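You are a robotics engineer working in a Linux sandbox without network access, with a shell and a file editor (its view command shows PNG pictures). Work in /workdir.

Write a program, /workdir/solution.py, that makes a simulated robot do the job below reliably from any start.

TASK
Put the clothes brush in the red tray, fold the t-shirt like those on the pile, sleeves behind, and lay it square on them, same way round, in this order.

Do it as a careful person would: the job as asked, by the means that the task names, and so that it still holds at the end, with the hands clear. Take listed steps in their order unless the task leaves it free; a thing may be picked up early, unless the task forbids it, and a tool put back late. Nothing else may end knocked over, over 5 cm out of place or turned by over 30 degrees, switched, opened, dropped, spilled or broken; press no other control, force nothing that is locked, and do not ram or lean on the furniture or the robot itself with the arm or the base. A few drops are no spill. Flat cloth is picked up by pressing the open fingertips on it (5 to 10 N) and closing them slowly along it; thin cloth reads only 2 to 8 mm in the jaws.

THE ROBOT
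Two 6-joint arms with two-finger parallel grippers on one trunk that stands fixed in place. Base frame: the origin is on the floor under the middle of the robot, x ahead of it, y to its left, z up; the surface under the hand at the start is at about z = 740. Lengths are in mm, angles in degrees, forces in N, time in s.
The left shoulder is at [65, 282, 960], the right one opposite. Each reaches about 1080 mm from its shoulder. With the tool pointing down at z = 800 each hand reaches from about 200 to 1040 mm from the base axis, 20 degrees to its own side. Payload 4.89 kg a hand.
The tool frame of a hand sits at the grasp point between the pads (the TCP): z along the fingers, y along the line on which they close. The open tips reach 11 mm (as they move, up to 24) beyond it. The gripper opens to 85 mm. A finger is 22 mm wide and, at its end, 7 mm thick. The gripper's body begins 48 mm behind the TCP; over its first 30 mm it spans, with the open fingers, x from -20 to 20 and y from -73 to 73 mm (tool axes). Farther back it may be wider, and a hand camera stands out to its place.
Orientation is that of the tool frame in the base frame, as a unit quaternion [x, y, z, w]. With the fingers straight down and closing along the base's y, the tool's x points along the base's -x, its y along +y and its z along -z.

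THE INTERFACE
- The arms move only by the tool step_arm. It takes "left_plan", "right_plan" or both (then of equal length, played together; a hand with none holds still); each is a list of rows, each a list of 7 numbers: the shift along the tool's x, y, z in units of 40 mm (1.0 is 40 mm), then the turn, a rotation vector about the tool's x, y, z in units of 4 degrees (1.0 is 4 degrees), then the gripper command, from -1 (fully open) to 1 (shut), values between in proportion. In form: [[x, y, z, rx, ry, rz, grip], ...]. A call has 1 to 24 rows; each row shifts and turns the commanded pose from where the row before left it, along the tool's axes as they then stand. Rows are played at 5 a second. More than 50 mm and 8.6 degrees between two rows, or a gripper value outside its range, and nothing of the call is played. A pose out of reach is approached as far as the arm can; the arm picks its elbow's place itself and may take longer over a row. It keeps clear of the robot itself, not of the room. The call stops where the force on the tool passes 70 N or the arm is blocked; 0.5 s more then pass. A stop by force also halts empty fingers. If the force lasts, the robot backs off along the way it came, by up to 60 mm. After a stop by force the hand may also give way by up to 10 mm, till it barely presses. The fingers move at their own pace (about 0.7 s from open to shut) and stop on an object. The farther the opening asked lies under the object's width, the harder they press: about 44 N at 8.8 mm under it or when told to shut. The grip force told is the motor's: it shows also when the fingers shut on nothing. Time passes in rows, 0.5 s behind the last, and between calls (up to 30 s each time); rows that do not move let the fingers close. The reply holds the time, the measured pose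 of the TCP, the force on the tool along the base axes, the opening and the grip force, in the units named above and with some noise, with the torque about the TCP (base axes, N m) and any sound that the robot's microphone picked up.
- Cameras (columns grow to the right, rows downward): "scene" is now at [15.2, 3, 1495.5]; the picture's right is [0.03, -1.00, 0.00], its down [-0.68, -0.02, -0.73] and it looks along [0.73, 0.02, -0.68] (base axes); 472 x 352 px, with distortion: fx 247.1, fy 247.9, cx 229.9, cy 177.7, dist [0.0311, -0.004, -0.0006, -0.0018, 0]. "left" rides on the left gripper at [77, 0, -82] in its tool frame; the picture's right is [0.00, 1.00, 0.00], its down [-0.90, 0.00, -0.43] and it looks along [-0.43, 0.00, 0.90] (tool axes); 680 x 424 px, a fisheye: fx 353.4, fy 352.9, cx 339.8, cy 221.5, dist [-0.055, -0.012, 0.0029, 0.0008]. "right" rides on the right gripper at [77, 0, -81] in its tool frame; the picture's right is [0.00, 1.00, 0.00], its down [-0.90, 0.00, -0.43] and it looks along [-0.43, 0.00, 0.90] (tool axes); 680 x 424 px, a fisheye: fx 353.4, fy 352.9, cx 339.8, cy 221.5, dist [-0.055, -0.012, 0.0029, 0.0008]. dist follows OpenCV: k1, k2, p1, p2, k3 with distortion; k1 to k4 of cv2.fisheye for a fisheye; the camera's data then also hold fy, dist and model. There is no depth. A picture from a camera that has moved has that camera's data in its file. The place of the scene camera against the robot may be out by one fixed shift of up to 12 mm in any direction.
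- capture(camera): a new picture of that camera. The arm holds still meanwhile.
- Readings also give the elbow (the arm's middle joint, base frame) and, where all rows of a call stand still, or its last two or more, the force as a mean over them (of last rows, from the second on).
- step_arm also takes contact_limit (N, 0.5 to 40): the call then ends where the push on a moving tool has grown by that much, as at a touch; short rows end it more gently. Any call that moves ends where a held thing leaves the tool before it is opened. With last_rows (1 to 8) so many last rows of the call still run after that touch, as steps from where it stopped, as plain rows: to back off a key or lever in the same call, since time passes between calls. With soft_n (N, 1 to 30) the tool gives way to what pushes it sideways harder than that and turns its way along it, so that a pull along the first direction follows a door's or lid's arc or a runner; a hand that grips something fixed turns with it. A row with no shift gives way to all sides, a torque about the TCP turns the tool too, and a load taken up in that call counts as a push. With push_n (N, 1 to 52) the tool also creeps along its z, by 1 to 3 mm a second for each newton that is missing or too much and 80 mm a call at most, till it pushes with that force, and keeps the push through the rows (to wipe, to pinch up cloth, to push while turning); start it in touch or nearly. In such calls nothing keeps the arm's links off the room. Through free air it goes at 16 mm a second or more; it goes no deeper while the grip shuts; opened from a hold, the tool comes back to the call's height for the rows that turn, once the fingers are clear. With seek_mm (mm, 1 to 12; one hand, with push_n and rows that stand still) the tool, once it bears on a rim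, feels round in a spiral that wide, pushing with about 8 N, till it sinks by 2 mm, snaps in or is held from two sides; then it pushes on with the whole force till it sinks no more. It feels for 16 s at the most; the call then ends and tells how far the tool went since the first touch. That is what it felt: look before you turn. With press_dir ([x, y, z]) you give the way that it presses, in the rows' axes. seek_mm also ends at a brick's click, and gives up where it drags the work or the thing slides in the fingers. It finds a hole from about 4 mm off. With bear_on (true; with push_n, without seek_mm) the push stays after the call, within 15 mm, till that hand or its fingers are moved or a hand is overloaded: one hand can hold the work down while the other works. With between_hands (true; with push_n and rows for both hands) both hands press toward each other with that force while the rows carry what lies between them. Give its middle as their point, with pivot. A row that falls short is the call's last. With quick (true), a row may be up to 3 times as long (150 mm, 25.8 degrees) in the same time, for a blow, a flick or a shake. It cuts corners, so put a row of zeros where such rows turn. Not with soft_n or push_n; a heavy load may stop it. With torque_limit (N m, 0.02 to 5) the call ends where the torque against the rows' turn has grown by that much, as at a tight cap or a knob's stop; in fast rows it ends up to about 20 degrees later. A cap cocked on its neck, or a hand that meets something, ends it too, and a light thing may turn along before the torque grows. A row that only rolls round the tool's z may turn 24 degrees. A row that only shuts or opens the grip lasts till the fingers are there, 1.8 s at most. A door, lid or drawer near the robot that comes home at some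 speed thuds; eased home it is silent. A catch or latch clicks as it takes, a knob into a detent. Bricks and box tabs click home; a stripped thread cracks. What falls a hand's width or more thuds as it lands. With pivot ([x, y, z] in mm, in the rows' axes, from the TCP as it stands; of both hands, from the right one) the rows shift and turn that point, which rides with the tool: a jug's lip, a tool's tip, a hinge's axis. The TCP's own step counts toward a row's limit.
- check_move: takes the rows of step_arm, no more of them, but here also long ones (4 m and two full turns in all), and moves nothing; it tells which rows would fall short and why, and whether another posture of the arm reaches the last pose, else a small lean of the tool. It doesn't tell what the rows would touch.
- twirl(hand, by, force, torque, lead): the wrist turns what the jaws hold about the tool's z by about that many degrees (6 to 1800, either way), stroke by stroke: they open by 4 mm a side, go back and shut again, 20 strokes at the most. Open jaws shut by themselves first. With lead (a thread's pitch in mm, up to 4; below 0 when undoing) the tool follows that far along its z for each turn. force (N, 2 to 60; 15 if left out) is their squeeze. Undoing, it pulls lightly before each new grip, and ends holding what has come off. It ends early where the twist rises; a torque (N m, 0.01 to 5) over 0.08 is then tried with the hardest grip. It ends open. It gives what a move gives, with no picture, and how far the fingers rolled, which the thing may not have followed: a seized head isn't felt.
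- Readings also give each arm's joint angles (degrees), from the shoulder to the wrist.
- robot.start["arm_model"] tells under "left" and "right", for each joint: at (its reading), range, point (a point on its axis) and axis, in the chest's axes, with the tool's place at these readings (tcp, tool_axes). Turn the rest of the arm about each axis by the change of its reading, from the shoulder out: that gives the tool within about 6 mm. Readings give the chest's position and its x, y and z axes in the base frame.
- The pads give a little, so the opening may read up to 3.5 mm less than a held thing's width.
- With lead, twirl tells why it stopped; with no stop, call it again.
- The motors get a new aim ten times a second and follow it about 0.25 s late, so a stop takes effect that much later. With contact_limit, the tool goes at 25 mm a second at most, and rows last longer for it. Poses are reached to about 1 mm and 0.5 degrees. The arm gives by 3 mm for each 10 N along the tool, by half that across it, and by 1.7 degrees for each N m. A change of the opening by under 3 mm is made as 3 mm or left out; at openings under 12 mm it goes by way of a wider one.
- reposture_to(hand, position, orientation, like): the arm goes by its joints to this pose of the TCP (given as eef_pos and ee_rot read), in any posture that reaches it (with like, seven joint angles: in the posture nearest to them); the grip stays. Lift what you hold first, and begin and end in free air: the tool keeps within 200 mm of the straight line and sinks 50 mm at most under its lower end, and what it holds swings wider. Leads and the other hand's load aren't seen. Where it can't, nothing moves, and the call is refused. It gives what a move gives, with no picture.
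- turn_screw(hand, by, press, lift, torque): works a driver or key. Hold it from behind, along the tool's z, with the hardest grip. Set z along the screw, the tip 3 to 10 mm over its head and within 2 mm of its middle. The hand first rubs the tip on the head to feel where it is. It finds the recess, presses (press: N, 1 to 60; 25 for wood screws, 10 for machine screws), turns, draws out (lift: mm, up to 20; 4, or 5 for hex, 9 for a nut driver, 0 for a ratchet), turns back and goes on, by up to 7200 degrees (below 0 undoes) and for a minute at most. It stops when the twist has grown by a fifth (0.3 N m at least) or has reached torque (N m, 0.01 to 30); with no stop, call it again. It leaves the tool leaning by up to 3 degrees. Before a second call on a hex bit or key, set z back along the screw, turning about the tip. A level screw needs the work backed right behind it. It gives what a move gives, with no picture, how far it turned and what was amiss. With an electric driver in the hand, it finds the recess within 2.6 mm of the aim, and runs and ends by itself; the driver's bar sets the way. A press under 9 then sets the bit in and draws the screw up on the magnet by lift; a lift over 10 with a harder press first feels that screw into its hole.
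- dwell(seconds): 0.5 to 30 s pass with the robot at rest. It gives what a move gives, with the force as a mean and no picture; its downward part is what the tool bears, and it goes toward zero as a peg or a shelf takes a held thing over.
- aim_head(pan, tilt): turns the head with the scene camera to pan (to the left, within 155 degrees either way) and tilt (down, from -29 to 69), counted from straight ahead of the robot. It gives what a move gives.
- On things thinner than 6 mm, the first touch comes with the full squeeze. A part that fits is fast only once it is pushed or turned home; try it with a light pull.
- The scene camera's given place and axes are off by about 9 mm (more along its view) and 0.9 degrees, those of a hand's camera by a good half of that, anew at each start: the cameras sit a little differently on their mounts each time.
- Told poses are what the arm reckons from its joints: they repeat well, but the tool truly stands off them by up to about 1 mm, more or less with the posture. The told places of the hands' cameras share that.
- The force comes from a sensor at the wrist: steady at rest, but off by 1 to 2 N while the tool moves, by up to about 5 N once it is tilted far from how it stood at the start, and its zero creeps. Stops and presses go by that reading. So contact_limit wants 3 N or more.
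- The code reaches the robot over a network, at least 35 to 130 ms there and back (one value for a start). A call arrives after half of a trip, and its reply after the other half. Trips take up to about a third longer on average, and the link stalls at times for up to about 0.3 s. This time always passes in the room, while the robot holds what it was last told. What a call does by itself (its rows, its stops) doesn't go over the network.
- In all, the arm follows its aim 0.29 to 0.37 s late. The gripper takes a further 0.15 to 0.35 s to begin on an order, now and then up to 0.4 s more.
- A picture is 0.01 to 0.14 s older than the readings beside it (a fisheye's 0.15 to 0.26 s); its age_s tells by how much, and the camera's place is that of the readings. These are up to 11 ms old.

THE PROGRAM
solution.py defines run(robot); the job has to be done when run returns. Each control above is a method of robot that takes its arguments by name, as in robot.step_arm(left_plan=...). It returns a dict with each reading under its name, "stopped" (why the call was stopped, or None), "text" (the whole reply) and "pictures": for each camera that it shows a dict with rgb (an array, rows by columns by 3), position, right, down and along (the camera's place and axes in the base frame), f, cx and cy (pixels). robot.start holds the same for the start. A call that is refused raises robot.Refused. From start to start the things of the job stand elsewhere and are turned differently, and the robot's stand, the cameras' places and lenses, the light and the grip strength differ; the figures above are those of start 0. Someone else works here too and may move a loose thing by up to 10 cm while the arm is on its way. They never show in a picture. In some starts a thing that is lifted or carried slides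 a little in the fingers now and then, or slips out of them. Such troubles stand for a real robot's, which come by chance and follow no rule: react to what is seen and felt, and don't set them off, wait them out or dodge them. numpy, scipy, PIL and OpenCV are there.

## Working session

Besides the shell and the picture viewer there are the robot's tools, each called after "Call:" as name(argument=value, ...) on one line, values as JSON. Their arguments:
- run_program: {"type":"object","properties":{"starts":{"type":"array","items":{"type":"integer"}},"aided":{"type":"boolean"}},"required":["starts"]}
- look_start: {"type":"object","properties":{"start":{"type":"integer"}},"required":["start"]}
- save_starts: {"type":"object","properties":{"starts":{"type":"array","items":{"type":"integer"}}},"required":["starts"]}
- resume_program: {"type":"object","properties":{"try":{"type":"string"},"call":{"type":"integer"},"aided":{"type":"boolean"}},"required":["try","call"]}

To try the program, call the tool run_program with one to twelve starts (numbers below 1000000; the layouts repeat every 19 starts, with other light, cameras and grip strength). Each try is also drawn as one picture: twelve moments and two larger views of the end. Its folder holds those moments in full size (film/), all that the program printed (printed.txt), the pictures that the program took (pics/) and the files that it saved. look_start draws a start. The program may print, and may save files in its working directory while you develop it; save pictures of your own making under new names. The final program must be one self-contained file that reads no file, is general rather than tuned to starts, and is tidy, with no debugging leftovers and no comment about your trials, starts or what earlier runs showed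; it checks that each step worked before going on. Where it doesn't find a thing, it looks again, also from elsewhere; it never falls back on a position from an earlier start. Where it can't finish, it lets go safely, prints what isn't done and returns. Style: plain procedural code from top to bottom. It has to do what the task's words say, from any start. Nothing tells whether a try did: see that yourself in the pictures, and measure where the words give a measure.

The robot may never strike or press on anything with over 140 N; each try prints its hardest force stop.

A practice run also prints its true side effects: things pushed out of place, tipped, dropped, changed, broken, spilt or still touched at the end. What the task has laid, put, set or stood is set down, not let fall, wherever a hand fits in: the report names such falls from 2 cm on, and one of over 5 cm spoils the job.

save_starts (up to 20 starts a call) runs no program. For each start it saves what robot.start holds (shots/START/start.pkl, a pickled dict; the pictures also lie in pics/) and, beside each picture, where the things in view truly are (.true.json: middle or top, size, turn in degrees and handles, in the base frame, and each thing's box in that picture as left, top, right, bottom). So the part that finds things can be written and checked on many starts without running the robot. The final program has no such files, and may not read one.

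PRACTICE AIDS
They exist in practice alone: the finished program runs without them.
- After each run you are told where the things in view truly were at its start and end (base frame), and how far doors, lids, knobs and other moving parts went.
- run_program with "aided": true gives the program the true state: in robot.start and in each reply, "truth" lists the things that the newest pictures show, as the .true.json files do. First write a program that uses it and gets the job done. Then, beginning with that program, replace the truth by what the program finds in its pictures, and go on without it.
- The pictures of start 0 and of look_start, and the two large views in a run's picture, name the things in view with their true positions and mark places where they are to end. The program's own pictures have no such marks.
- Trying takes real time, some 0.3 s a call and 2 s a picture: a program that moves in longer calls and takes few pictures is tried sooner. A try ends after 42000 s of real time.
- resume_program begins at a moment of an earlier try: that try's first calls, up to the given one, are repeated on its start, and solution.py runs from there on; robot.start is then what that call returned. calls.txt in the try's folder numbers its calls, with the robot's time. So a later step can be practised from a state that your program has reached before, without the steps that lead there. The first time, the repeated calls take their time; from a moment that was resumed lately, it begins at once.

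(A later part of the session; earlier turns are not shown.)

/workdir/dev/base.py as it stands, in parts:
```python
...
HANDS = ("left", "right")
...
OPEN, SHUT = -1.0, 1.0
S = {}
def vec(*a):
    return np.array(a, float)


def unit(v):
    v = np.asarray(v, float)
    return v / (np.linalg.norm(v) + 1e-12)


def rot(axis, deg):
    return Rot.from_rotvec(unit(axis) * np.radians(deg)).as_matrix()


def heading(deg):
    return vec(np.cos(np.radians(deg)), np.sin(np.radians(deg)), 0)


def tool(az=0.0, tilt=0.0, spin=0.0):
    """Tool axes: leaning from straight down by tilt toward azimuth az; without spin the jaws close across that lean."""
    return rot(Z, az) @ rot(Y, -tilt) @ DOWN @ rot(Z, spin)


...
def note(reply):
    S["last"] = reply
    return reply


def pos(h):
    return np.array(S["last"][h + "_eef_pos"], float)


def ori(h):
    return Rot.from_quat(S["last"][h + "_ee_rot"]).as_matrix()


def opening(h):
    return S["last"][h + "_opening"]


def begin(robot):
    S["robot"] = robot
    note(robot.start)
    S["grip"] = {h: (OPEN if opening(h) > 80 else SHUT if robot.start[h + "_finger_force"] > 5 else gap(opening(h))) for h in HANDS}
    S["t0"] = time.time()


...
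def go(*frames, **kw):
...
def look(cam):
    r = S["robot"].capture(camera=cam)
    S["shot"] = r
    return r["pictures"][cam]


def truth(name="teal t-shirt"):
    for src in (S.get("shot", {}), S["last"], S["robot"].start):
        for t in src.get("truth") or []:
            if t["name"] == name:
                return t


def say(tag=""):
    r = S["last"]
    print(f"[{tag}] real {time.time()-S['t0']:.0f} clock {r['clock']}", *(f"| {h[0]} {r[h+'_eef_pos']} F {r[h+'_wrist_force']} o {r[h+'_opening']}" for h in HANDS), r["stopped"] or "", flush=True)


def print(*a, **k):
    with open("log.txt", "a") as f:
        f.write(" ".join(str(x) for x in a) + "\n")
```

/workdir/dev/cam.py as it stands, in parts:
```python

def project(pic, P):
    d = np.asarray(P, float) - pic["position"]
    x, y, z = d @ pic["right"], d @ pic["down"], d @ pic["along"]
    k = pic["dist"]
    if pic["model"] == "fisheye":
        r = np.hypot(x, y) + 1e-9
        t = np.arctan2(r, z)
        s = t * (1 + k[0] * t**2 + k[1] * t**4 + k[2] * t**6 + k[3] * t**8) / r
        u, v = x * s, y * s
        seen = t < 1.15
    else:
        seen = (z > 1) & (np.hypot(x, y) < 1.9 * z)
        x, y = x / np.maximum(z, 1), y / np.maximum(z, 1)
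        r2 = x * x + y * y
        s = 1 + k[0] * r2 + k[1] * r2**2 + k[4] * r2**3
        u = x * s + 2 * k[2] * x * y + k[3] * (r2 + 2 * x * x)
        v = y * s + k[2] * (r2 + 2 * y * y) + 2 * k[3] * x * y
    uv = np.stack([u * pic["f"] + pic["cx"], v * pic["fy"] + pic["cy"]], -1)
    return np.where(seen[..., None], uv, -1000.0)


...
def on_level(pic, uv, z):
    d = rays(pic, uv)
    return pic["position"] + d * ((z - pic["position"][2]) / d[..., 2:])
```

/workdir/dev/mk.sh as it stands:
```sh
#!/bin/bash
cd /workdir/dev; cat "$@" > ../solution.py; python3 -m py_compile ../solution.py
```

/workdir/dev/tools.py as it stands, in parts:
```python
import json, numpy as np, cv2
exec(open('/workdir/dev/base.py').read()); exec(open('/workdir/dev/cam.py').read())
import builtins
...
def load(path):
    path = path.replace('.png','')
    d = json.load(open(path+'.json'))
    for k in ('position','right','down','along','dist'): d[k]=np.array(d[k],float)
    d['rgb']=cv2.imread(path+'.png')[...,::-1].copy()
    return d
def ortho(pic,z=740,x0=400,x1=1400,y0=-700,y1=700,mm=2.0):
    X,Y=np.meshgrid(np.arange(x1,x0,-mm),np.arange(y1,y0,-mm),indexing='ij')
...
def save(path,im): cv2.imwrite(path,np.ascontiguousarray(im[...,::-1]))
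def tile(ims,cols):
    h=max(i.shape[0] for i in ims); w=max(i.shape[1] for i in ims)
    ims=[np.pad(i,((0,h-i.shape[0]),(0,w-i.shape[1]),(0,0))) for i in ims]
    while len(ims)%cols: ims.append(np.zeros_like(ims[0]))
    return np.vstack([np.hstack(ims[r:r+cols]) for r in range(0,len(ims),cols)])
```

Call:
run_program(starts=[0,2,3,5,7,9], aided=true)

```text
start 0: the program crashed; ended at 2 s after 2 calls; force stops 0; side effects: none; picture: runs/008_start0/film.png
truly, at the start (base frame, mm): clothes brush middle [912.0, -353.0, 795.0], turned -80.0 degrees; tee caddy top [804.0, 438.0, 744.0], turned -97.0 degrees; teal t-shirt middle [847.0, -29.0, 784.0], its own corners (two of the hem, then the upper outer ends) [[855.0, -122.0, 743.0], [829.0, -18.0, 742.0], [972.0, -109.0, 752.0], [788.0, -97.0, 741.0]], the middle of its top edge [879.0, 81.0, 744.0], 12% lying open; red tray middle [804.0, 438.0, 757.0], turned -97.0 degrees; folded teal t-shirt middle [922.0, -371.0, 769.0], turned -94.0 degrees; folded teal t-shirt middle [916.0, -365.0, 750.0], turned -96.0 degrees
truly, at the end (base frame, mm): clothes brush middle [912.0, -353.0, 795.0], turned -80.0 degrees; tee caddy top [804.0, 438.0, 744.0], turned -97.0 degrees; teal t-shirt middle [847.0, -29.0, 784.0], its own corners (two of the hem, then the upper outer ends) [[855.0, -122.0, 743.0], [829.0, -18.0, 742.0], [972.0, -109.0, 752.0], [788.0, -97.0, 741.0]], the middle of its top edge [879.0, 81.0, 744.0], 12% lying open
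Traceback (most recent call last):
  File "solution.py", line 233, in run
    c, az = piles("start")
            ~~~~~^^^^^^^^^
  File "solution.py", line 220, in piles
    t = min(ts, key=lambda t: t["centre"][2])
ValueError: min() iterable argument is empty

start 2: the program crashed; ended at 2 s after 2 calls; force stops 0; side effects: none; picture: runs/008_start2/film.png
truly, at the start (base frame, mm): clothes brush middle [912.0, -307.0, 795.0], turned -80.0 degrees; tee caddy top [822.0, 452.0, 744.0], turned -73.0 degrees; teal t-shirt middle [893.0, -12.0, 784.0], its own corners (two of the hem, then the upper outer ends) [[885.0, 82.0, 743.0], [911.0, -23.0, 742.0], [767.0, 68.0, 752.0], [952.0, 57.0, 741.0]], the middle of its top edge [861.0, -121.0, 744.0], 12% lying open; folded teal t-shirt middle [922.0, -326.0, 769.0], turned -94.0 degrees; folded teal t-shirt middle [916.0, -320.0, 750.0], turned -97.0 degrees; red tray middle [822.0, 452.0, 757.0], turned -73.0 degrees
truly, at the end (base frame, mm): clothes brush middle [912.0, -307.0, 795.0], turned -80.0 degrees; tee caddy top [822.0, 452.0, 744.0], turned -73.0 degrees; teal t-shirt middle [893.0, -12.0, 784.0], its own corners (two of the hem, then the upper outer ends) [[885.0, 82.0, 743.0], [911.0, -23.0, 742.0], [767.0, 68.0, 752.0], [952.0, 57.0, 741.0]], the middle of its top edge [861.0, -121.0, 744.0], 12% lying open
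Traceback (most recent call last):
  File "solution.py", line 233, in run
    c, az = piles("start")
            ~~~~~^^^^^^^^^
  File "solution.py", line 220, in piles
    t = min(ts, key=lambda t: t["centre"][2])
ValueError: min() iterable argument is empty

start 3: the program crashed; ended at 2 s after 2 calls; force stops 0; side effects: none; picture: runs/008_start3/film.png
truly, at the start (base frame, mm): clothes brush middle [892.0, -370.0, 795.0], turned -89.0 degrees; tee caddy top [839.0, 438.0, 744.0], turned -101.0 degrees; teal t-shirt middle [893.0, -12.0, 784.0], its own corners (two of the hem, then the upper outer ends) [[885.0, 82.0, 743.0], [911.0, -23.0, 742.0], [767.0, 68.0, 752.0], [952.0, 57.0, 741.0]], the middle of its top edge [861.0, -121.0, 744.0], 12% lying open; folded teal t-shirt middle [899.0, -389.0, 769.0], turned -102.0 degrees; folded teal t-shirt middle [894.0, -382.0, 750.0], turned -105.0 degrees
truly, at the end (base frame, mm): clothes brush middle [892.0, -370.0, 795.0], turned -89.0 degrees; tee caddy top [839.0, 438.0, 744.0], turned -101.0 degrees; teal t-shirt middle [893.0, -12.0, 784.0], its own corners (two of the hem, then the upper outer ends) [[885.0, 82.0, 743.0], [911.0, -23.0, 742.0], [767.0, 68.0, 752.0], [952.0, 57.0, 741.0]], the middle of its top edge [861.0, -121.0, 744.0], 12% lying open
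Traceback (most recent call last):
  File "solution.py", line 233, in run
    c, az = piles("start")
            ~~~~~^^^^^^^^^
  File "solution.py", line 220, in piles
    t = min(ts, key=lambda t: t["centre"][2])
ValueError: min() iterable argument is empty

start 5: the program crashed; ended at 3 s after 2 calls; force stops 0; side effects: none; picture: runs/008_start5/film.png
truly, at the start (base frame, mm): clothes brush middle [922.0, -325.0, 795.0], turned -57.0 degrees; tee caddy top [836.0, 445.0, 744.0], turned -97.0 degrees; teal t-shirt middle [847.0, -29.0, 784.0], its own corners (two of the hem, then the upper outer ends) [[855.0, -122.0, 743.0], [829.0, -18.0, 742.0], [972.0, -109.0, 752.0], [788.0, -97.0, 741.0]], the middle of its top edge [879.0, 81.0, 744.0], 12% lying open
truly, at the end (base frame, mm): clothes brush middle [922.0, -325.0, 795.0], turned -57.0 degrees; tee caddy top [836.0, 445.0, 744.0], turned -97.0 degrees; teal t-shirt middle [847.0, -29.0, 784.0], its own corners (two of the hem, then the upper outer ends) [[855.0, -122.0, 743.0], [829.0, -18.0, 742.0], [972.0, -109.0, 752.0], [788.0, -97.0, 741.0]], the middle of its top edge [879.0, 81.0, 744.0], 12% lying open
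Traceback (most recent call last):
  File "solution.py", line 233, in run
    c, az = piles("start")
            ~~~~~^^^^^^^^^
  File "solution.py", line 220, in piles
    t = min(ts, key=lambda t: t["centre"][2])
ValueError: min() iterable argument is empty

start 7: the program crashed; ended at 2 s after 2 calls; force stops 0; side effects: none; picture: runs/008_start7/film.png
truly, at the start (base frame, mm): clothes brush middle [889.0, -403.0, 795.0], turned -70.0 degrees; tee caddy top [831.0, 446.0, 744.0], turned -75.0 degrees; teal t-shirt middle [847.0, -29.0, 784.0], its own corners (two of the hem, then the upper outer ends) [[855.0, -122.0, 743.0], [829.0, -18.0, 742.0], [972.0, -109.0, 752.0], [788.0, -97.0, 741.0]], the middle of its top edge [879.0, 81.0, 744.0], 12% lying open; folded teal t-shirt middle [902.0, -419.0, 769.0], turned -83.0 degrees; folded teal t-shirt middle [895.0, -414.0, 750.0], turned -86.0 degrees; red tray middle [831.0, 446.0, 757.0], turned -75.0 degrees
truly, at the end (base frame, mm): clothes brush middle [889.0, -403.0, 795.0], turned -70.0 degrees; tee caddy top [831.0, 446.0, 744.0], turned -75.0 degrees; teal t-shirt middle [847.0, -29.0, 784.0], its own corners (two of the hem, then the upper outer ends) [[855.0, -122.0, 743.0], [829.0, -18.0, 742.0], [972.0, -109.0, 752.0], [788.0, -97.0, 741.0]], the middle of its top edge [879.0, 81.0, 744.0], 12% lying open
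Traceback (most recent call last):
  File "solution.py", line 233, in run
    c, az = piles("start")
            ~~~~~^^^^^^^^^
  File "solution.py", line 220, in piles
    t = min(ts, key=lambda t: t["centre"][2])
ValueError: min() iterable argument is empty

start 9: the program crashed; ended at 3 s after 2 calls; force stops 0; side effects: none; picture: runs/008_start9/film.png
truly, at the start (base frame, mm): clothes brush middle [847.0, -338.0, 795.0], turned -83.0 degrees; tee caddy top [781.0, 449.0, 744.0], turned -94.0 degrees; teal t-shirt middle [893.0, -12.0, 784.0], its own corners (two of the hem, then the upper outer ends) [[885.0, 82.0, 743.0], [911.0, -23.0, 742.0], [767.0, 68.0, 752.0], [952.0, 57.0, 741.0]], the middle of its top edge [861.0, -121.0, 744.0], 12% lying open; folded teal t-shirt middle [856.0, -357.0, 769.0], turned -97.0 degrees
truly, at the end (base frame, mm): clothes brush middle [847.0, -338.0, 795.0], turned -83.0 degrees; tee caddy top [781.0, 449.0, 744.0], turned -94.0 degrees; teal t-shirt middle [893.0, -12.0, 784.0], its own corners (two of the hem, then the upper outer ends) [[885.0, 82.0, 743.0], [911.0, -23.0, 742.0], [767.0, 68.0, 752.0], [952.0, 57.0, 741.0]], the middle of its top edge [861.0, -121.0, 744.0], 12% lying open
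Traceback (most recent call last):
  File "solution.py", line 233, in run
    c, az = piles("start")
            ~~~~~^^^^^^^^^
  File "solution.py", line 220, in piles
    t = min(ts, key=lambda t: t["centre"][2])
ValueError: min() iterable argument is empty
```

```bash
cd /workdir/dev; ls ../runs/004_start1/pics/*.png; cat > /tmp/s.py <<'E'
import sys; sys.path.insert(0,'/workdir/dev')
from tools import *
import glob
ims=[]
for s in (1,5,13):
    fs=sorted(glob.glob(f'/workdir/runs/004_start{s}/pics/*.png'))
    fs=[f for f in fs if '000_' not in f and 'scene' not in f]
    ims+= [cv2.resize(load(f)['rgb'],None,fx=0.7,fy=0.7,interpolation=cv2.INTER_AREA) for f in fs]
save('/workdir/v/a.png',tile(ims,4))
E
python3 /tmp/s.py
```

```text
../runs/004_start1/pics/000_left.png
../runs/004_start1/pics/000_right.png
../runs/004_start1/pics/000_scene.png
../runs/004_start1/pics/003_scene.png
../runs/004_start1/pics/004_left.png
../runs/004_start1/pics/005_right.png
../runs/004_start1/pics/007_left.png
../runs/004_start1/pics/008_right.png
```

View /workdir/v/a.png

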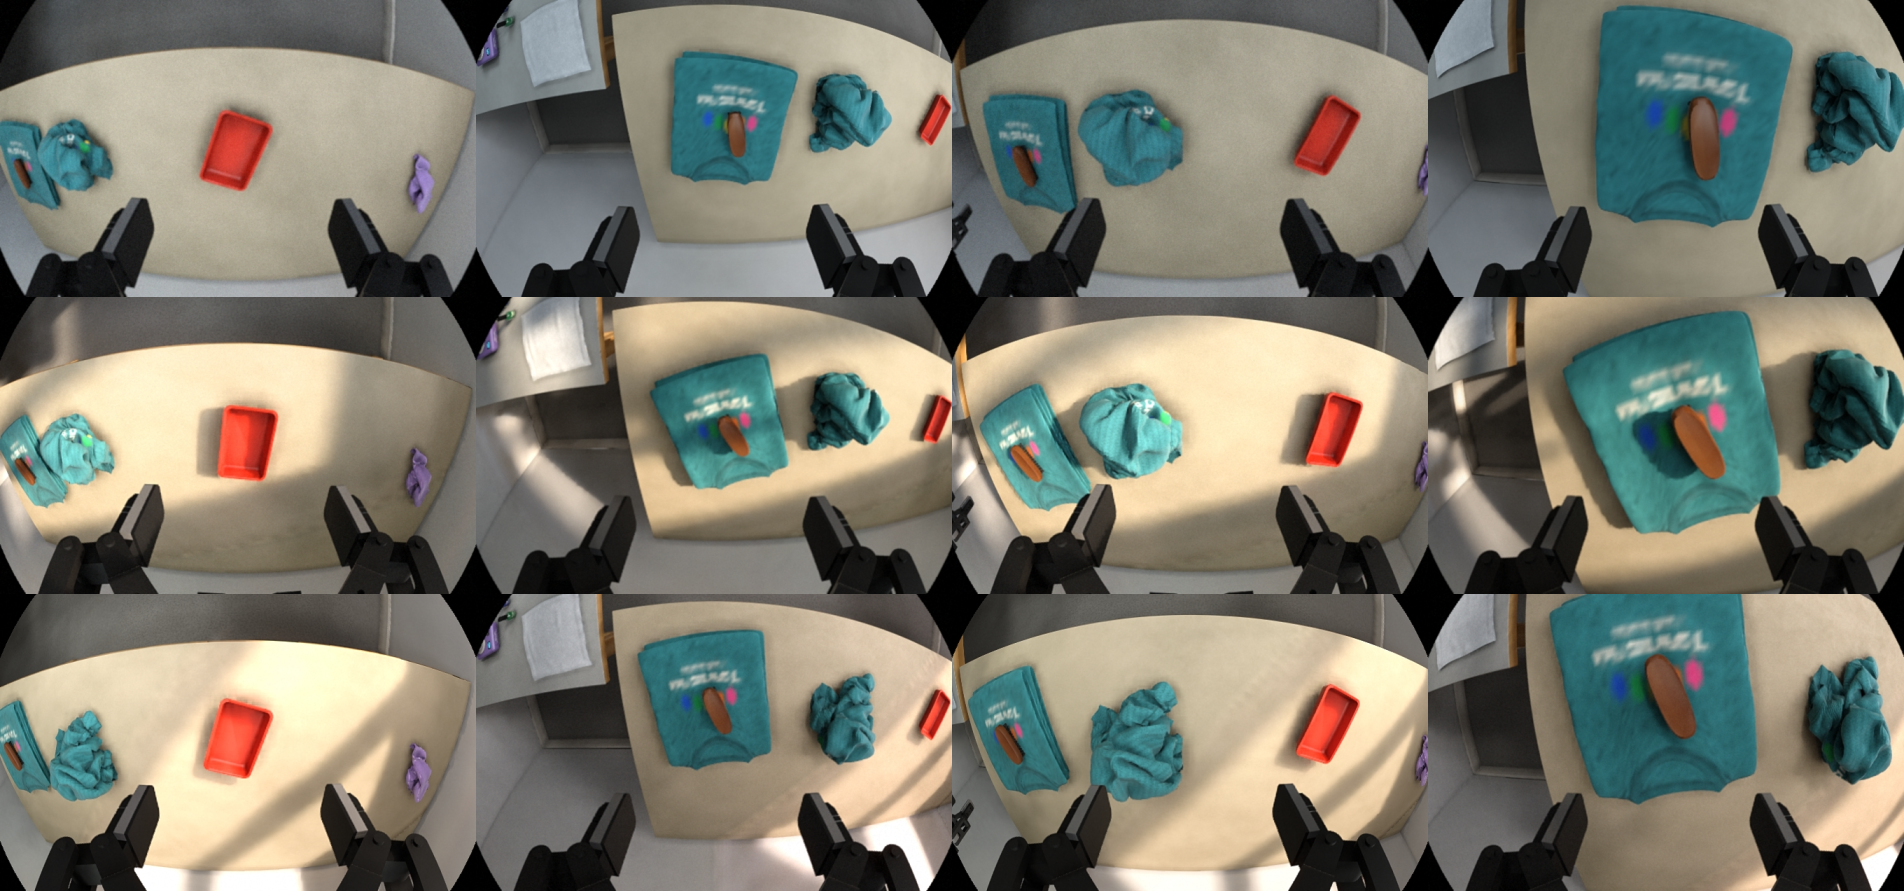

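```bash
cd /workdir/dev; cat > vis.py <<'E'


TABLE = 740.0
EDGE = 605.0
PILE = {"half": (186.0, 143.0), "round": 14.0, "top": 777.0, "foot": 745.0, "taper": 0.0}
TRAY = {"half": (90.0, 55.0), "round": 14.0, "top": 774.0, "foot": 742.0, "taper": 9.0}
BRUSH = {"half": (60.0, 20.0), "round": 20.0, "top": 805.0, "foot": 795.0, "taper": 0.0}


def hsv_of(pic):
    if "hsv" not in pic:
        pic["hsv"] = cv2.split(cv2.cvtColor(cv2.GaussianBlur(pic["rgb"].astype(np.float32) / 255, (0, 0), 0.8), cv2.COLOR_RGB2HSV))
    return pic["hsv"]


def teal(pic):
    hue, sat, val = hsv_of(pic)
    return ndimage.binary_opening((hue > 150) & (hue < 199) & (sat > 0.25) & (sat * val > 0.025), np.ones((2, 2)))


def cloth(pic):
    """Teal fabric with its print."""
    return ndimage.binary_fill_holes(ndimage.binary_closing(np.pad(teal(pic), 3, "edge"), iterations=2))[3:-3, 3:-3]


def red(pic):
    hue, sat, val = hsv_of(pic)
    return ndimage.binary_fill_holes(((hue < 18) | (hue > 345)) & (sat > 0.55) & (val > 0.12))


def brown(pic):
    hue, sat, val = hsv_of(pic)
    return (hue > 3) & (hue < 36) & (sat > 0.3) & (val > 0.08)


def hidden(pic):
    """Pixels that show the hand's own fingers or lie outside the lens."""
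    if "hidden" not in pic:
        v, u = np.indices(pic["rgb"].shape[:2])
        out = np.zeros(v.shape, np.uint8)
        if pic["model"] == "fisheye":
            out[np.hypot(u - pic["cx"], v - pic["cy"]) > 0.95 * pic["f"]] = 1
            p, R, half = pic["tool"]
            reach = 27 - 0.3 * half
            for s in (-1, 1):
                for x, ys, zs in ((17, (half - 3, half + 14), (-25, reach)), (22, (half - 3, half + 34), (-45, reach - 38)), (24, (-2, 75), (-60, -38))):
                    box = np.array([(a, s * b, c) for a in (-x, x) for b in ys for c in zs])
                    cv2.fillConvexPoly(out, cv2.convexHull(pinhole_safe(pic, p + box @ R.T).astype(np.int32)), 1)
        out[:2] = out[-2:] = out[:, :2] = out[:, -2:] = 1
        pic["hidden"] = out > 0
    return pic["hidden"]


def pinhole_safe(pic, P):
    return project(pic, P, 1.5)


def sample(mask, uv, outside=False):
    u, v = np.rint(uv[..., 0]).astype(int), np.rint(uv[..., 1]).astype(int)
    inside = (u >= 0) & (v >= 0) & (u < mask.shape[1]) & (v < mask.shape[0])
    return np.where(inside, mask[np.clip(v, 0, mask.shape[0] - 1), np.clip(u, 0, mask.shape[1] - 1)], outside)


def ground(z, mm=4.0):
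    """Points of a level grid over the table."""
    x, y = np.meshgrid(np.arange(520, 1300, mm), np.arange(-700, 1000, mm), indexing="ij")
    return np.stack([x, y, np.full_like(x, z)], -1)


def outline(pic, mask, z):
    """The mask's rim where it is seen against the background, as points at the height z."""
    rims, _ = cv2.findContours(cv2.resize(mask.astype(np.uint8), None, fx=3, fy=3, interpolation=cv2.INTER_NEAREST), cv2.RETR_EXTERNAL, cv2.CHAIN_APPROX_NONE)
    uv = (np.vstack([r[::3, 0] for r in rims if len(r) > 60] + [np.zeros((1, 2))]) - 1) / 3
    uv = uv[~sample(ndimage.binary_dilation(hidden(pic), iterations=3), uv, True)]
    return on_level(pic, uv, z)[:, :2] if len(uv) else np.zeros((0, 2))


def local(P, pose):
    """Points in the axes of a pose (x, y, azimuth)."""
    return (P[..., :2] - pose[:2]) @ rot(Z, pose[2])[:2, :2]


def world(pose, a, b, z=TABLE):
    return vec(pose[0], pose[1], z) + a * heading(pose[2]) + b * heading(pose[2] + 90)


def outside_of(P, pose, half, radius):
    """How far points lie outside a rectangle with round corners."""
    d = np.abs(local(P, pose)) - half + radius
    return np.linalg.norm(np.maximum(d, 0), axis=-1) + np.minimum(d.max(-1), 0) - radius


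def find(pic, mask, shape, near=None):
    """Pose (x, y, azimuth) of a thing of known shape that shows as the mask, or None."""
    half, mm = np.array(shape["half"]), 4.0 if shape["half"][0] > 80 else 2.0
    G = ground(shape["top"], mm)
    if near is not None:
        i, j = np.nonzero(np.abs(G[..., :2] - near[:2]).max(-1) < half[0] + 190)
        G = G[i.min():i.max(), j.min():j.max()]
    uv = project(pic, G)
    seen = ~sample(hidden(pic), uv, True)
    vote = np.where(seen, 2.0 * sample(mask, uv) - 1, 0).astype(np.float32)
    n = int(np.hypot(*half) * 1.25 / mm)
    K = np.stack(np.meshgrid(*[np.arange(-n, n + 1) * mm] * 2, indexing="ij"), -1)
    best = (-9, None)
    for az in np.arange(-90, 90, 7.5):
        d = outside_of(K, vec(0, 0, az), half, shape["round"])
        inner, band = d < 0, (d > 0.08 * half[1]) & (d < 0.35 * half[1])
        score = cv2.filter2D(vote, -1, (inner / inner.sum() - 0.6 * band / band.sum()).astype(np.float32), borderType=cv2.BORDER_CONSTANT)
        at = np.unravel_index(score.argmax(), score.shape)
        best = max(best, (score[at], (*G[at][:2], az)))
    if best[0] < 0.8:
        return None
    pose = np.array(best[1])
    eye = pic["position"]
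    P = outline(pic, mask, shape["top"])
    P = P[np.abs(outside_of(P, pose, half, shape["round"])) < 12 + 0.2 * half[1]]
    if shape is PILE:
        P = P[local(P, pose)[:, 0] < 135]
    low = eye[:2] + (P - eye[:2]) * (eye[2] - shape["foot"]) / (eye[2] - shape["top"])

    def misfit(q):
        return np.minimum(outside_of(P, q, half, shape["round"]), outside_of(low, q, half - shape["taper"], shape["round"])) - q[3]

    if len(P) < 30:
        return None
    fit = optimize.least_squares(lambda q: np.append(misfit(q), 0.1 * np.sqrt(len(P)) * q[3]), np.append(pose, 0), loss="soft_l1", f_scale=1.5)
    S["fit"] = (best[0], np.median(np.abs(misfit(fit.x))), fit.x[3])
    return fit.x[:3]
E
python3 - <<'E'
import re
s=open('/workdir/dev/cam.py').read()
s=s.replace("def project(pic, P):","def project(pic, P, widest=1.15):").replace("seen = t < 1.15","seen = t < widest")
open('/workdir/dev/cam.py','w').write(s)
s=open('/workdir/dev/base.py').read()
s=s.replace('''    return r["pictures"][cam]
''','''    pic = r["pictures"][cam]
    if cam in HANDS:
        pic["tool"] = (pos(cam), ori(cam), opening(cam) / 2)
        with open("tools.txt", "a") as f:
            f.write(f"{cam} {opening(cam)}\\n")
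    return pic
''')
open('/workdir/dev/base.py','w').write(s)
s=open('/workdir/dev/tools.py').read()
s=s.replace('''    return d
def ortho''','''    if d['model']=='fisheye':
        import os,glob
        o=85
        run=os.path.dirname(os.path.dirname(path))
        if os.path.exists(run+'/tools.txt') and '000_' not in os.path.basename(path):
            fs=[f[:-4] for f in sorted(glob.glob(run+'/pics/*.png')) if 'scene' not in f and '/000_' not in f]
            os_=[float(l.split()[1]) for l in open(run+'/tools.txt')]
            fs=fs[len(fs)-len(os_):]
            if path in fs: o=os_[fs.index(path)]
        y=d['right']; z=unit(0.9026*d['along']-0.4305*d['down']); x=np.cross(y,z)
        R=np.stack([x,y,z],1); d['tool']=(d['position']-R@vec(77,0,-82),R,o/2)
    return d
def ortho''')
open('/workdir/dev/tools.py','w').write(s)
E
cat > /tmp/s.py <<'E'
import sys; sys.path.insert(0,'/workdir/dev')
from tools import *
import glob,time
na=lambda a:(a+90)%180-90
ims=[]
for s in (1,2,3,4,5,6,8,9,12,13,16,18):
    T=[]
    for f in glob.glob(f'/workdir/shots/{s}/pics/*.true.json'): T+=json.load(open(f))['things']
    def tp(n):
        c=[t for t in T if t['name']==n]
        if not c: return vec(np.nan,0,0)
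        t=max(c,key=lambda t:t['centre'][2]); return vec(*t['centre'][:2],na(t['yaw']+90))
    d=f'/workdir/runs/004_start{s}/pics/'
    out=f'{s:2d}'
    t0=time.process_time()
    for n,m,sh,nm in (('004_left',red,TRAY,'red tray'),('005_right',cloth,PILE,'folded teal t-shirt'),('008_right',cloth,PILE,'folded teal t-shirt'),('005_right',brown,BRUSH,'clothes brush'),('008_right',brown,BRUSH,'clothes brush')):
        pic=load(d+n); mk=m(pic)
        if sh is BRUSH: mk&=cloth(pic)
        q=find(pic,mk,sh,pile if sh is BRUSH else None)
        if sh is PILE: pile=q
        out+=' | '+('None' if q is None else ' '.join(f'{v:5.1f}' for v in q-tp(nm))+' ('+' '.join(f'{v:.1f}' for v in S['fit'])+')')
    print(out, round(time.process_time()-t0,1))
    if s in (1,5,13,18):
        im=pic['rgb'].copy(); im[hidden(pic)]=im[hidden(pic)]//2+80; im[mk&~ndimage.binary_erosion(mk)]=(255,255,0); c=cloth(pic); im[c&~ndimage.binary_erosion(c)]=(255,0,0); ims.append(im)
save('/workdir/v/a.png',tile(ims,2))
E
python3 /tmp/s.py
```

```text
 1 |  -4.7   4.7  -0.1 (1.5 0.4 3.9) |   nan -336.5  -6.5 (1.4 1.5 -7.0) |   nan -338.4  -6.5 (1.1 1.2 -7.5) |  -1.0   6.9  -1.2 (1.4 0.8 -2.4) |   0.8   6.3  -0.2 (1.3 0.8 -1.6) 0.9
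 2 |   9.8  -1.8   0.6 (1.5 0.5 5.5) |  -0.9  -1.7  -0.9 (1.4 1.5 -6.4) |  -0.2  -3.0  -0.9 (1.2 1.3 -7.6) |   6.5  -1.1  -1.3 (1.4 0.7 -2.2) |   6.2  -1.2  -0.6 (1.4 0.8 -1.9) 0.8
 3 |   nan 442.2 -11.1 (1.5 0.6 5.0) |  -5.7  -7.1  -1.3 (1.4 1.5 -4.7) |   1.6  -7.0  -0.5 (1.2 1.8 -2.2) |   2.4  -6.4  -1.9 (1.5 0.9 -0.7) |   3.5  -4.7  -0.8 (1.5 1.0 0.3) 0.8
 4 | -10.2  -4.6   0.7 (1.6 0.5 2.0) |   nan -402.8  -3.2 (1.3 1.3 -6.0) |   nan -401.6  -2.5 (1.0 1.5 -5.7) |  -3.8  -2.0  -1.8 (1.3 0.9 -2.3) |  -3.4  -2.1  -1.0 (1.4 1.0 -1.3) 0.8
 5 |   nan 447.7  -7.0 (1.6 0.9 2.6) |   nan -337.7  17.1 (1.3 1.2 -6.1) |   nan -338.6  17.4 (1.2 1.4 -7.1) |  -2.3   2.1  -4.3 (1.4 1.2 -0.8) |  -1.4   3.2  -2.5 (1.5 0.9 -0.4) 0.8
 6 |  -0.2  -4.1  -0.6 (1.5 0.6 5.7) | -15.4  -3.1  -0.9 (1.2 1.2 -11.6) | -12.9  -3.0  -1.1 (1.0 1.1 -14.3) |  -9.2  -3.1  -1.2 (1.4 1.0 -3.3) |  -6.3  -2.0  -0.5 (1.3 0.9 -3.2) 0.8
 8 |   nan 440.2 -24.0 (1.6 0.4 3.7) |   nan -337.2   0.3 (1.4 1.5 -6.8) |   nan -337.5   1.2 (1.1 1.7 -6.8) |  -3.2   3.4  -1.7 (1.4 0.7 -2.3) |  -1.7   4.2  -0.3 (1.4 0.7 -1.6) 0.8
 9 |   nan 456.8  -3.3 (1.5 1.0 2.0) |  -6.8  -6.2  -0.5 (1.3 1.4 -8.2) |  11.8  -5.5   0.4 (1.1 1.9 -8.3) |   0.6  -5.6  -1.4 (1.4 0.9 -2.2) |   1.2  -2.9  -0.3 (1.4 0.8 -1.5) 0.8
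12 |  -0.2  -8.9  -0.0 (1.6 0.4 3.0) |   nan -370.3  14.0 (1.3 1.1 -8.7) |   nan -371.0  14.4 (1.0 1.1 -11.5) |  -0.2   0.1  -3.3 (1.4 1.3 -1.5) |   1.4   0.5  -1.5 (1.4 1.1 -1.8) 0.8
13 |  -9.2   0.3   0.4 (1.6 0.6 2.6) |  -2.0   1.6  -1.5 (1.3 1.3 -6.8) |   3.7   2.0  -0.7 (1.1 1.7 -8.3) |   3.7   2.7  -3.0 (1.4 1.0 -1.5) |   2.1   2.5  -1.7 (1.4 0.9 -1.2) 0.8
16 |   2.0  -3.9   0.1 (1.6 0.5 2.3) |  -5.2  -6.2  -1.1 (1.4 1.2 -5.9) |  -5.9  -8.0  -1.0 (1.1 1.3 -6.7) |  -0.8  -5.8  -3.5 (1.4 1.1 -0.5) |   0.1  -5.5  -2.0 (1.5 0.8 -0.3) 0.8
18 |   0.2  11.6   0.1 (1.5 0.4 4.2) |   nan -404.5  -9.3 (1.3 1.4 -9.7) |   nan -407.8  -8.8 (1.0 1.4 -11.5) |   0.8   9.8  -1.5 (1.4 1.1 -2.2) |   1.7   8.0  -0.5 (1.4 1.0 -2.1) 0.8
```

View /workdir/v/a.png

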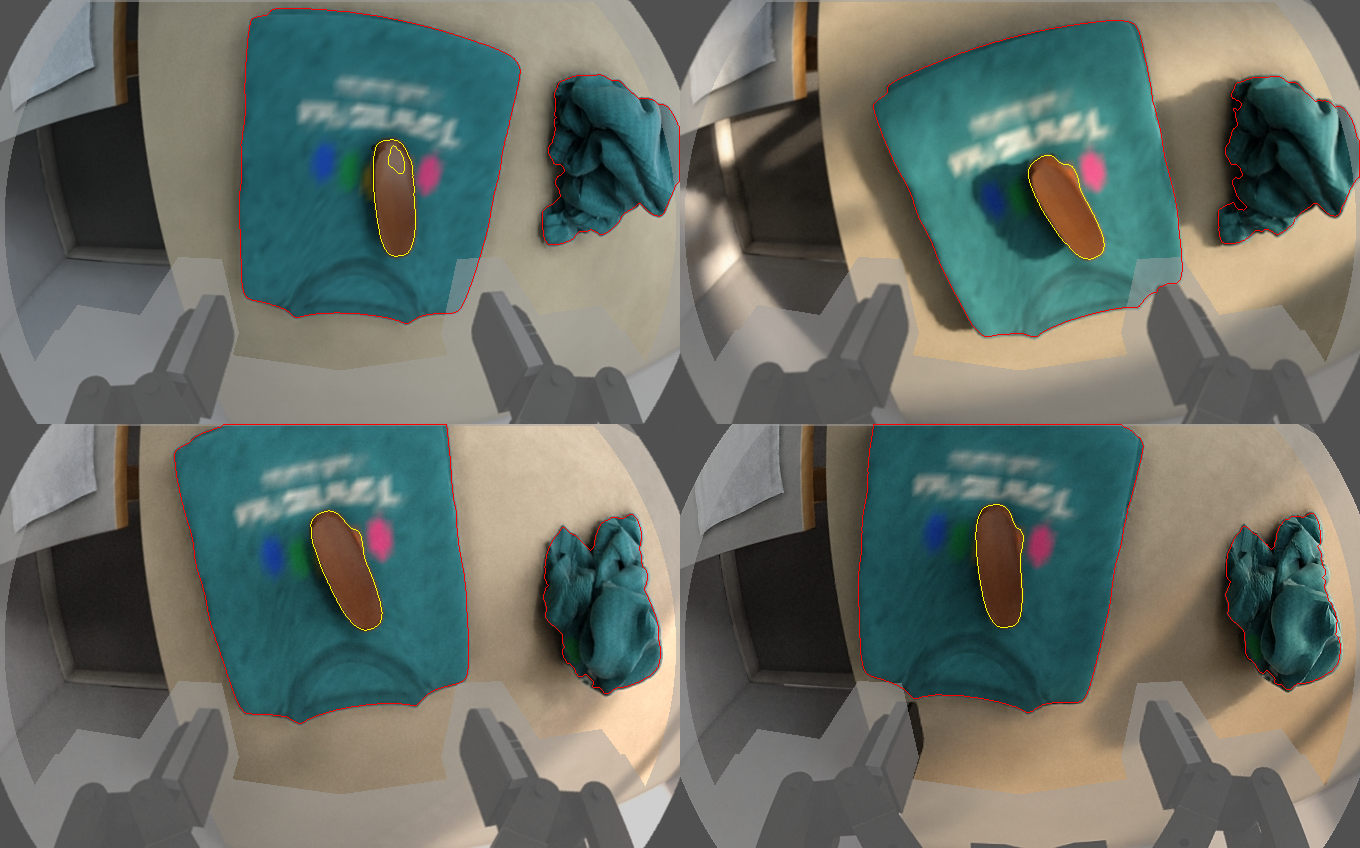

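```bash
cd /workdir/dev; python3 - <<'E'
s=open('vis.py').read()
s=s.replace("((17, (half - 3, half + 14), (-25, reach)), (22, (half - 3, half + 34), (-45, reach - 38)), (24, (-2, 75), (-60, -38)))",
 "((14, (half - 2, half + 13), (-25, reach)), (17, (half - 2, half + 32), (-50, reach - 44)), (20, (-2, 75), (-60, -46)))")
s=s.replace('''pinhole_safe(pic, p + box @ R.T)''','project(pic, p + box @ R.T, 1.5)').replace('''def pinhole_safe(pic, P):
    return project(pic, P, 1.5)


''','')
s=s.replace('PILE = {"half": (186.0, 143.0), "round": 14.0,','PILE = {"half": (182.0, 137.0), "round": 14.0,').replace('TRAY = {"half": (90.0, 55.0)','TRAY = {"half": (92.0, 57.0)').replace('BRUSH = {"half": (60.0, 20.0)','BRUSH = {"half": (58.0, 18.5)').replace('"round": 20.0','"round": 18.0')
i=s.index('    pose = np.array(best[1])')
s=s[:i]+'''    pose = np.array(best[1])
    if shape is PILE:
        pose[2] = collar_way(pic, pose)
    rim = rim_rays(pic, mask, shape, pose)
    if len(rim) < 30:
        return None
    fit = optimize.least_squares(lambda q: np.append(misfit(pic["position"], rim, shape, q) - q[3], 0.1 * np.sqrt(len(rim)) * q[3]), np.append(pose, 0), loss="soft_l1", f_scale=1.5)
    S["fit"] = (best[0], np.median(np.abs(fit.fun)), fit.x[3])
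    return fit.x[:3]


def collar_way(pic, pose):
    """Azimuth of a folded shirt's collar end: the white lettering lies in the other half."""
    hue, sat, val = hsv_of(pic)
    a, b = np.meshgrid(np.arange(-130, 131, 3.0), np.arange(-90, 91, 3.0))
    uv = project(pic, world(pose, a[..., None], b[..., None], PILE["top"]))
    white = sample((sat < 0.25) & (val > np.median(sample(val, uv))) & ~hidden(pic), uv)
    return (pose[2] + (180 if white.sum() > 60 and a[white].mean() > 0 else 0) + 180) % 360 - 180


def rim_rays(pic, mask, shape, pose):
    """Sight lines to the part of the mask's rim that belongs to a thing at about this pose."""
    P = outline(pic, mask, shape["top"])
    P = P[np.abs(outside_of(P, pose, shape["half"], shape["round"])) < 12 + 0.2 * shape["half"][1]]
    if shape is PILE:
        P = P[local(P, pose)[:, 0] < 135]
    return np.column_stack([P, np.full(len(P), shape["top"])]) - pic["position"]


def misfit(eye, rim, shape, pose):
    """How far sight lines pass outside a thing."""
    top, foot = (eye + rim * (shape[k] - eye[2]) / rim[:, 2:] for k in ("top", "foot"))
    half = np.array(shape["half"])
    return np.minimum(outside_of(top, pose, half, shape["round"]), outside_of(foot, pose, half - shape["taper"], shape["round"]))


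def calibrate(h, masker, shape, pose):
    """Find how a hand's camera really sits on its mount, from several views of one rigid thing."""
    views = []
    for back, side, rise, spin in ((90, 0, 130, 0), (40, 60, 330, 85), (40, -60, 330, -85), (0, -60, 150, -70), (100, 0, 330, 0)):
        go({h: (vec(pose[0] - back, pose[1] + side, shape["top"] + rise), tool(0, 10, spin)), "step": 130})
        go({h: (), "rows": 1})
        pic = look(h)
        views.append((pic, rim_rays(pic, masker(pic), shape, pose)[::2]))

    def errors(q):
        out = [q[:3] / 3.0, q[3:6] / 0.3, q[9:] / 3.0]
        for pic, rim in views:
            eye, turn = remount(pic, q[:6])
            out.append((misfit(eye, rim @ turn.T, shape, q[6:9]) - q[9] - q[10] * np.linalg.norm(rim, axis=1) / pic["f"]) * 4 / np.sqrt(len(rim) + 16))
        return np.concatenate(out)

    fit = optimize.least_squares(errors, np.concatenate([np.zeros(6), pose, np.zeros(2)]))
    print("calibrated", h, fit.x.round(2), "cost", round(fit.cost, 1), [len(r) for p, r in views])
    S["mount"][h] = fit.x[:6]
    return fit.x[6:9]
'''
open('vis.py','w').write(s)
s=open('cam.py').read()
s+='''

def remount(pic, error):
    """A camera's place, and the turn of its axes, when it sits off its mount by this shift and turn (its own axes)."""
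    axes = np.column_stack([pic["right"], pic["down"], pic["along"]])
    return pic["position"] + axes @ error[:3], Rot.from_rotvec(axes @ np.radians(error[3:])).as_matrix()
'''
open('cam.py','w').write(s)
s=open('base.py').read()
s=s.replace('''    if cam in HANDS:
        pic["tool"]''','''    if cam in S["mount"]:
        pic["position"], turn = remount(pic, S["mount"][cam])
        for k in ("right", "down", "along"):
            pic[k] = turn @ pic[k]
    if cam in HANDS:
        pic["tool"]''').replace('S = {}','S = {"mount": {}}')
open('base.py','w').write(s)
E
cat > e6.py <<'E'


def norm_az(a):
    return (a + 90) % 180 - 90


def piles(tag):
    go({"right": (pos("right") + 130 * Z,)}, {"right": (vec(760, -330, 1150), tool(0, 10), OPEN)})
    pic = look("right")
    q = find(pic, cloth(pic), PILE)
    ts = [t for t in S["shot"]["truth"] if t["name"] == "folded teal t-shirt"]
    print(tag, None if q is None else q.round(1), np.round(S["fit"], 1), [(t["centre"], norm_az(t["yaw"] + 90)) for t in ts])
    return q


def tip_pose(p, R):
    return vec(p[0], p[1], 752) - 20 * R[:, 2], R


def shove(p, d, length, R):
    go({"right": (tip_pose(p - 40 * d, R)[0] + 120 * Z, R, SHUT)}, {"right": tip_pose(p - 40 * d, R), "step": 45}, {"right": tip_pose(p + length * d, R), "step": 20})
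    say("pushed")
    go({"right": (pos("right") - 15 * d,)})


def run(robot):
    import os
    n = int(os.getcwd().split("start")[-1])
    begin(robot)
    go({"left": (vec(640, 430, 1180), tool(0, 5)), "right": (vec(700, -370, 1230), tool(0, 10)), "ease": True})
    pic = look("left")
    tray = find(pic, red(pic), TRAY)
    pic = look("right")
    pile = find(pic, cloth(pic), PILE)
    print("raw", tray, pile)
    tray = calibrate("left", red, TRAY, tray)
    pic = look("left")
    print("tray", tray, find(pic, red(pic), TRAY), truth("red tray"))
    pile = calibrate("right", cloth, PILE, pile)
    pic = look("right")
    print("brush", find(pic, brown(pic) & cloth(pic), BRUSH, pile), truth("clothes brush"))
    q = piles("start")
    if n in (0, 2, 7):
        shove(world(q, 150, -143), heading(q[2] + 90 - {0: 0, 2: 25, 7: -20}[n]), 100, tool(0, 28))
        q = piles("far right 100")
        shove(world(q, -150, 143), heading(q[2] - 90), 80, tool(-30, 15))
        q = piles("near left 80")
    elif n == 3:
        shove(world(q, -150, 143), heading(q[2] - 90), 80, tool(-30, 15))
        q = piles("near left 80")
    else:
        R = tool(0, 10)
        p = world(q, -80, 0, 0)
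        go({"right": (p + 900 * Z, R, SHUT)}, {"right": (p + 805 * Z,), "step": 45})
        note(robot.step_arm(right_plan=[[0, 0, 0, 0, 0, 0, 1]] * 4, push_n=8 if n == 5 else 20))
        say("pressed")
        d = ori("right").T @ (-10 * X) / 40
        note(robot.step_arm(right_plan=[[*map(float, d), 0, 0, 0, 1]] * 6, push_n=8 if n == 5 else 20))
        say("drag")
        piles("drag")
E
./mk.sh base.py cam.py vis.py e6.py; python3 /tmp/s.py
```

```text
 1 |  -4.7   4.7  -0.1 (1.6 0.4 1.8) |   nan -336.7  -6.5 (1.5 1.6 -0.9) |   nan -338.7  -6.6 (1.2 1.2 -1.2) |  -1.0   6.9  -1.2 (1.5 0.8 -0.8) |   0.8   6.3  -0.2 (1.4 0.8 -0.1) 0.8
 2 |   9.8  -1.8   0.6 (1.5 0.5 3.4) |   1.5  -1.6  -0.8 (1.5 1.7 -0.2) |   2.0  -3.1  -0.8 (1.3 1.3 -1.5) |   6.4  -1.1  -1.4 (1.5 0.8 -0.6) |   6.2  -1.2  -0.6 (1.5 0.8 -0.3) 0.8
 3 |   nan 442.1 -11.1 (1.5 0.5 2.9) |  -3.7  -7.6  -1.3 (1.5 1.5 1.3) |   3.5  -7.5  -0.6 (1.3 1.7 3.8) |   2.4  -6.4  -1.9 (1.3 0.9 0.9) |   3.5  -4.7  -0.9 (1.3 1.0 1.9) 0.8
 4 | -10.2  -4.6   0.7 (1.5 0.5 -0.1) |   nan -402.9  -3.3 (1.4 1.4 0.1) |   nan -403.8  -2.5 (1.1 1.5 0.4) |  -3.8  -2.0  -1.9 (1.4 0.9 -0.7) |  -3.4  -2.1  -1.1 (1.4 1.0 0.3) 0.8
 5 |   nan 447.6  -7.0 (1.6 1.0 0.5) |   nan -336.9  17.1 (1.4 1.2 -0.1) |   nan -337.7  17.5 (1.3 1.5 -0.9) |  -2.3   2.1  -4.4 (1.3 1.1 0.7) |  -1.4   3.2  -2.6 (1.4 0.8 1.2) 0.8
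 6 |  -0.1  -4.1  -0.6 (1.6 0.5 3.6) | -13.3  -3.5  -0.8 (1.4 1.3 -5.5) |  -9.4  -2.9  -0.7 (1.1 1.4 -7.2) |  -9.1  -3.1  -1.2 (1.4 1.0 -1.7) |  -6.3  -2.0  -0.5 (1.4 0.8 -1.6) 0.8
 8 |   nan 440.2 -24.0 (1.6 0.4 1.6) |   nan -337.1   0.3 (1.5 1.6 -0.7) |   nan -337.0   1.2 (1.2 1.7 -0.8) |  -3.2   3.4  -1.7 (1.4 0.8 -0.7) |  -1.7   4.2  -0.3 (1.5 0.8 -0.1) 0.8
 9 |   nan 456.8  -3.3 (1.5 1.0 -0.1) |  -4.8  -6.5  -0.6 (1.4 1.4 -2.2) | -58.1   2.5   0.5 (1.2 2.0 -2.4) |   0.6  -5.6  -1.5 (1.5 0.9 -0.6) |   1.2  -2.9  -0.3 (1.5 0.8 0.0) 0.8
12 |  -0.2  -8.9  -0.0 (1.6 0.4 0.9) |   nan -369.7  14.1 (1.4 1.1 -2.7) |   nan -370.2  14.5 (1.2 1.4 -5.5) |  -0.2   0.1  -3.3 (1.3 1.3 0.0) |   1.3   0.5  -1.5 (1.4 1.0 -0.2) 0.8
13 |  -9.2   0.3   0.4 (1.6 0.6 0.5) |   0.1   2.0  -1.5 (1.4 1.3 -0.8) |   5.0   2.2  -0.8 (1.2 1.7 -2.3) |   3.7   2.7  -3.1 (1.4 1.0 0.1) |   2.1   2.5  -1.8 (1.5 0.9 0.4) 0.8
16 |   2.0  -3.9   0.1 (1.6 0.6 0.2) |  -3.2  -5.7  -1.1 (1.5 1.2 0.2) |  -3.8  -7.5  -0.9 (1.3 1.4 -0.6) |  -0.8  -5.8  -3.6 (1.3 1.2 1.1) |   0.1  -5.6  -2.1 (1.3 0.9 1.3) 0.8
18 |   0.1  11.6   0.1 (1.6 0.5 2.1) |   nan -404.8  -9.3 (1.4 1.4 -3.6) |   nan -400.2  -8.6 (1.1 1.5 -5.6) |   0.8   9.8  -1.5 (1.4 1.0 -0.6) |   1.7   8.0  -0.5 (1.4 1.0 -0.5) 0.8
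```

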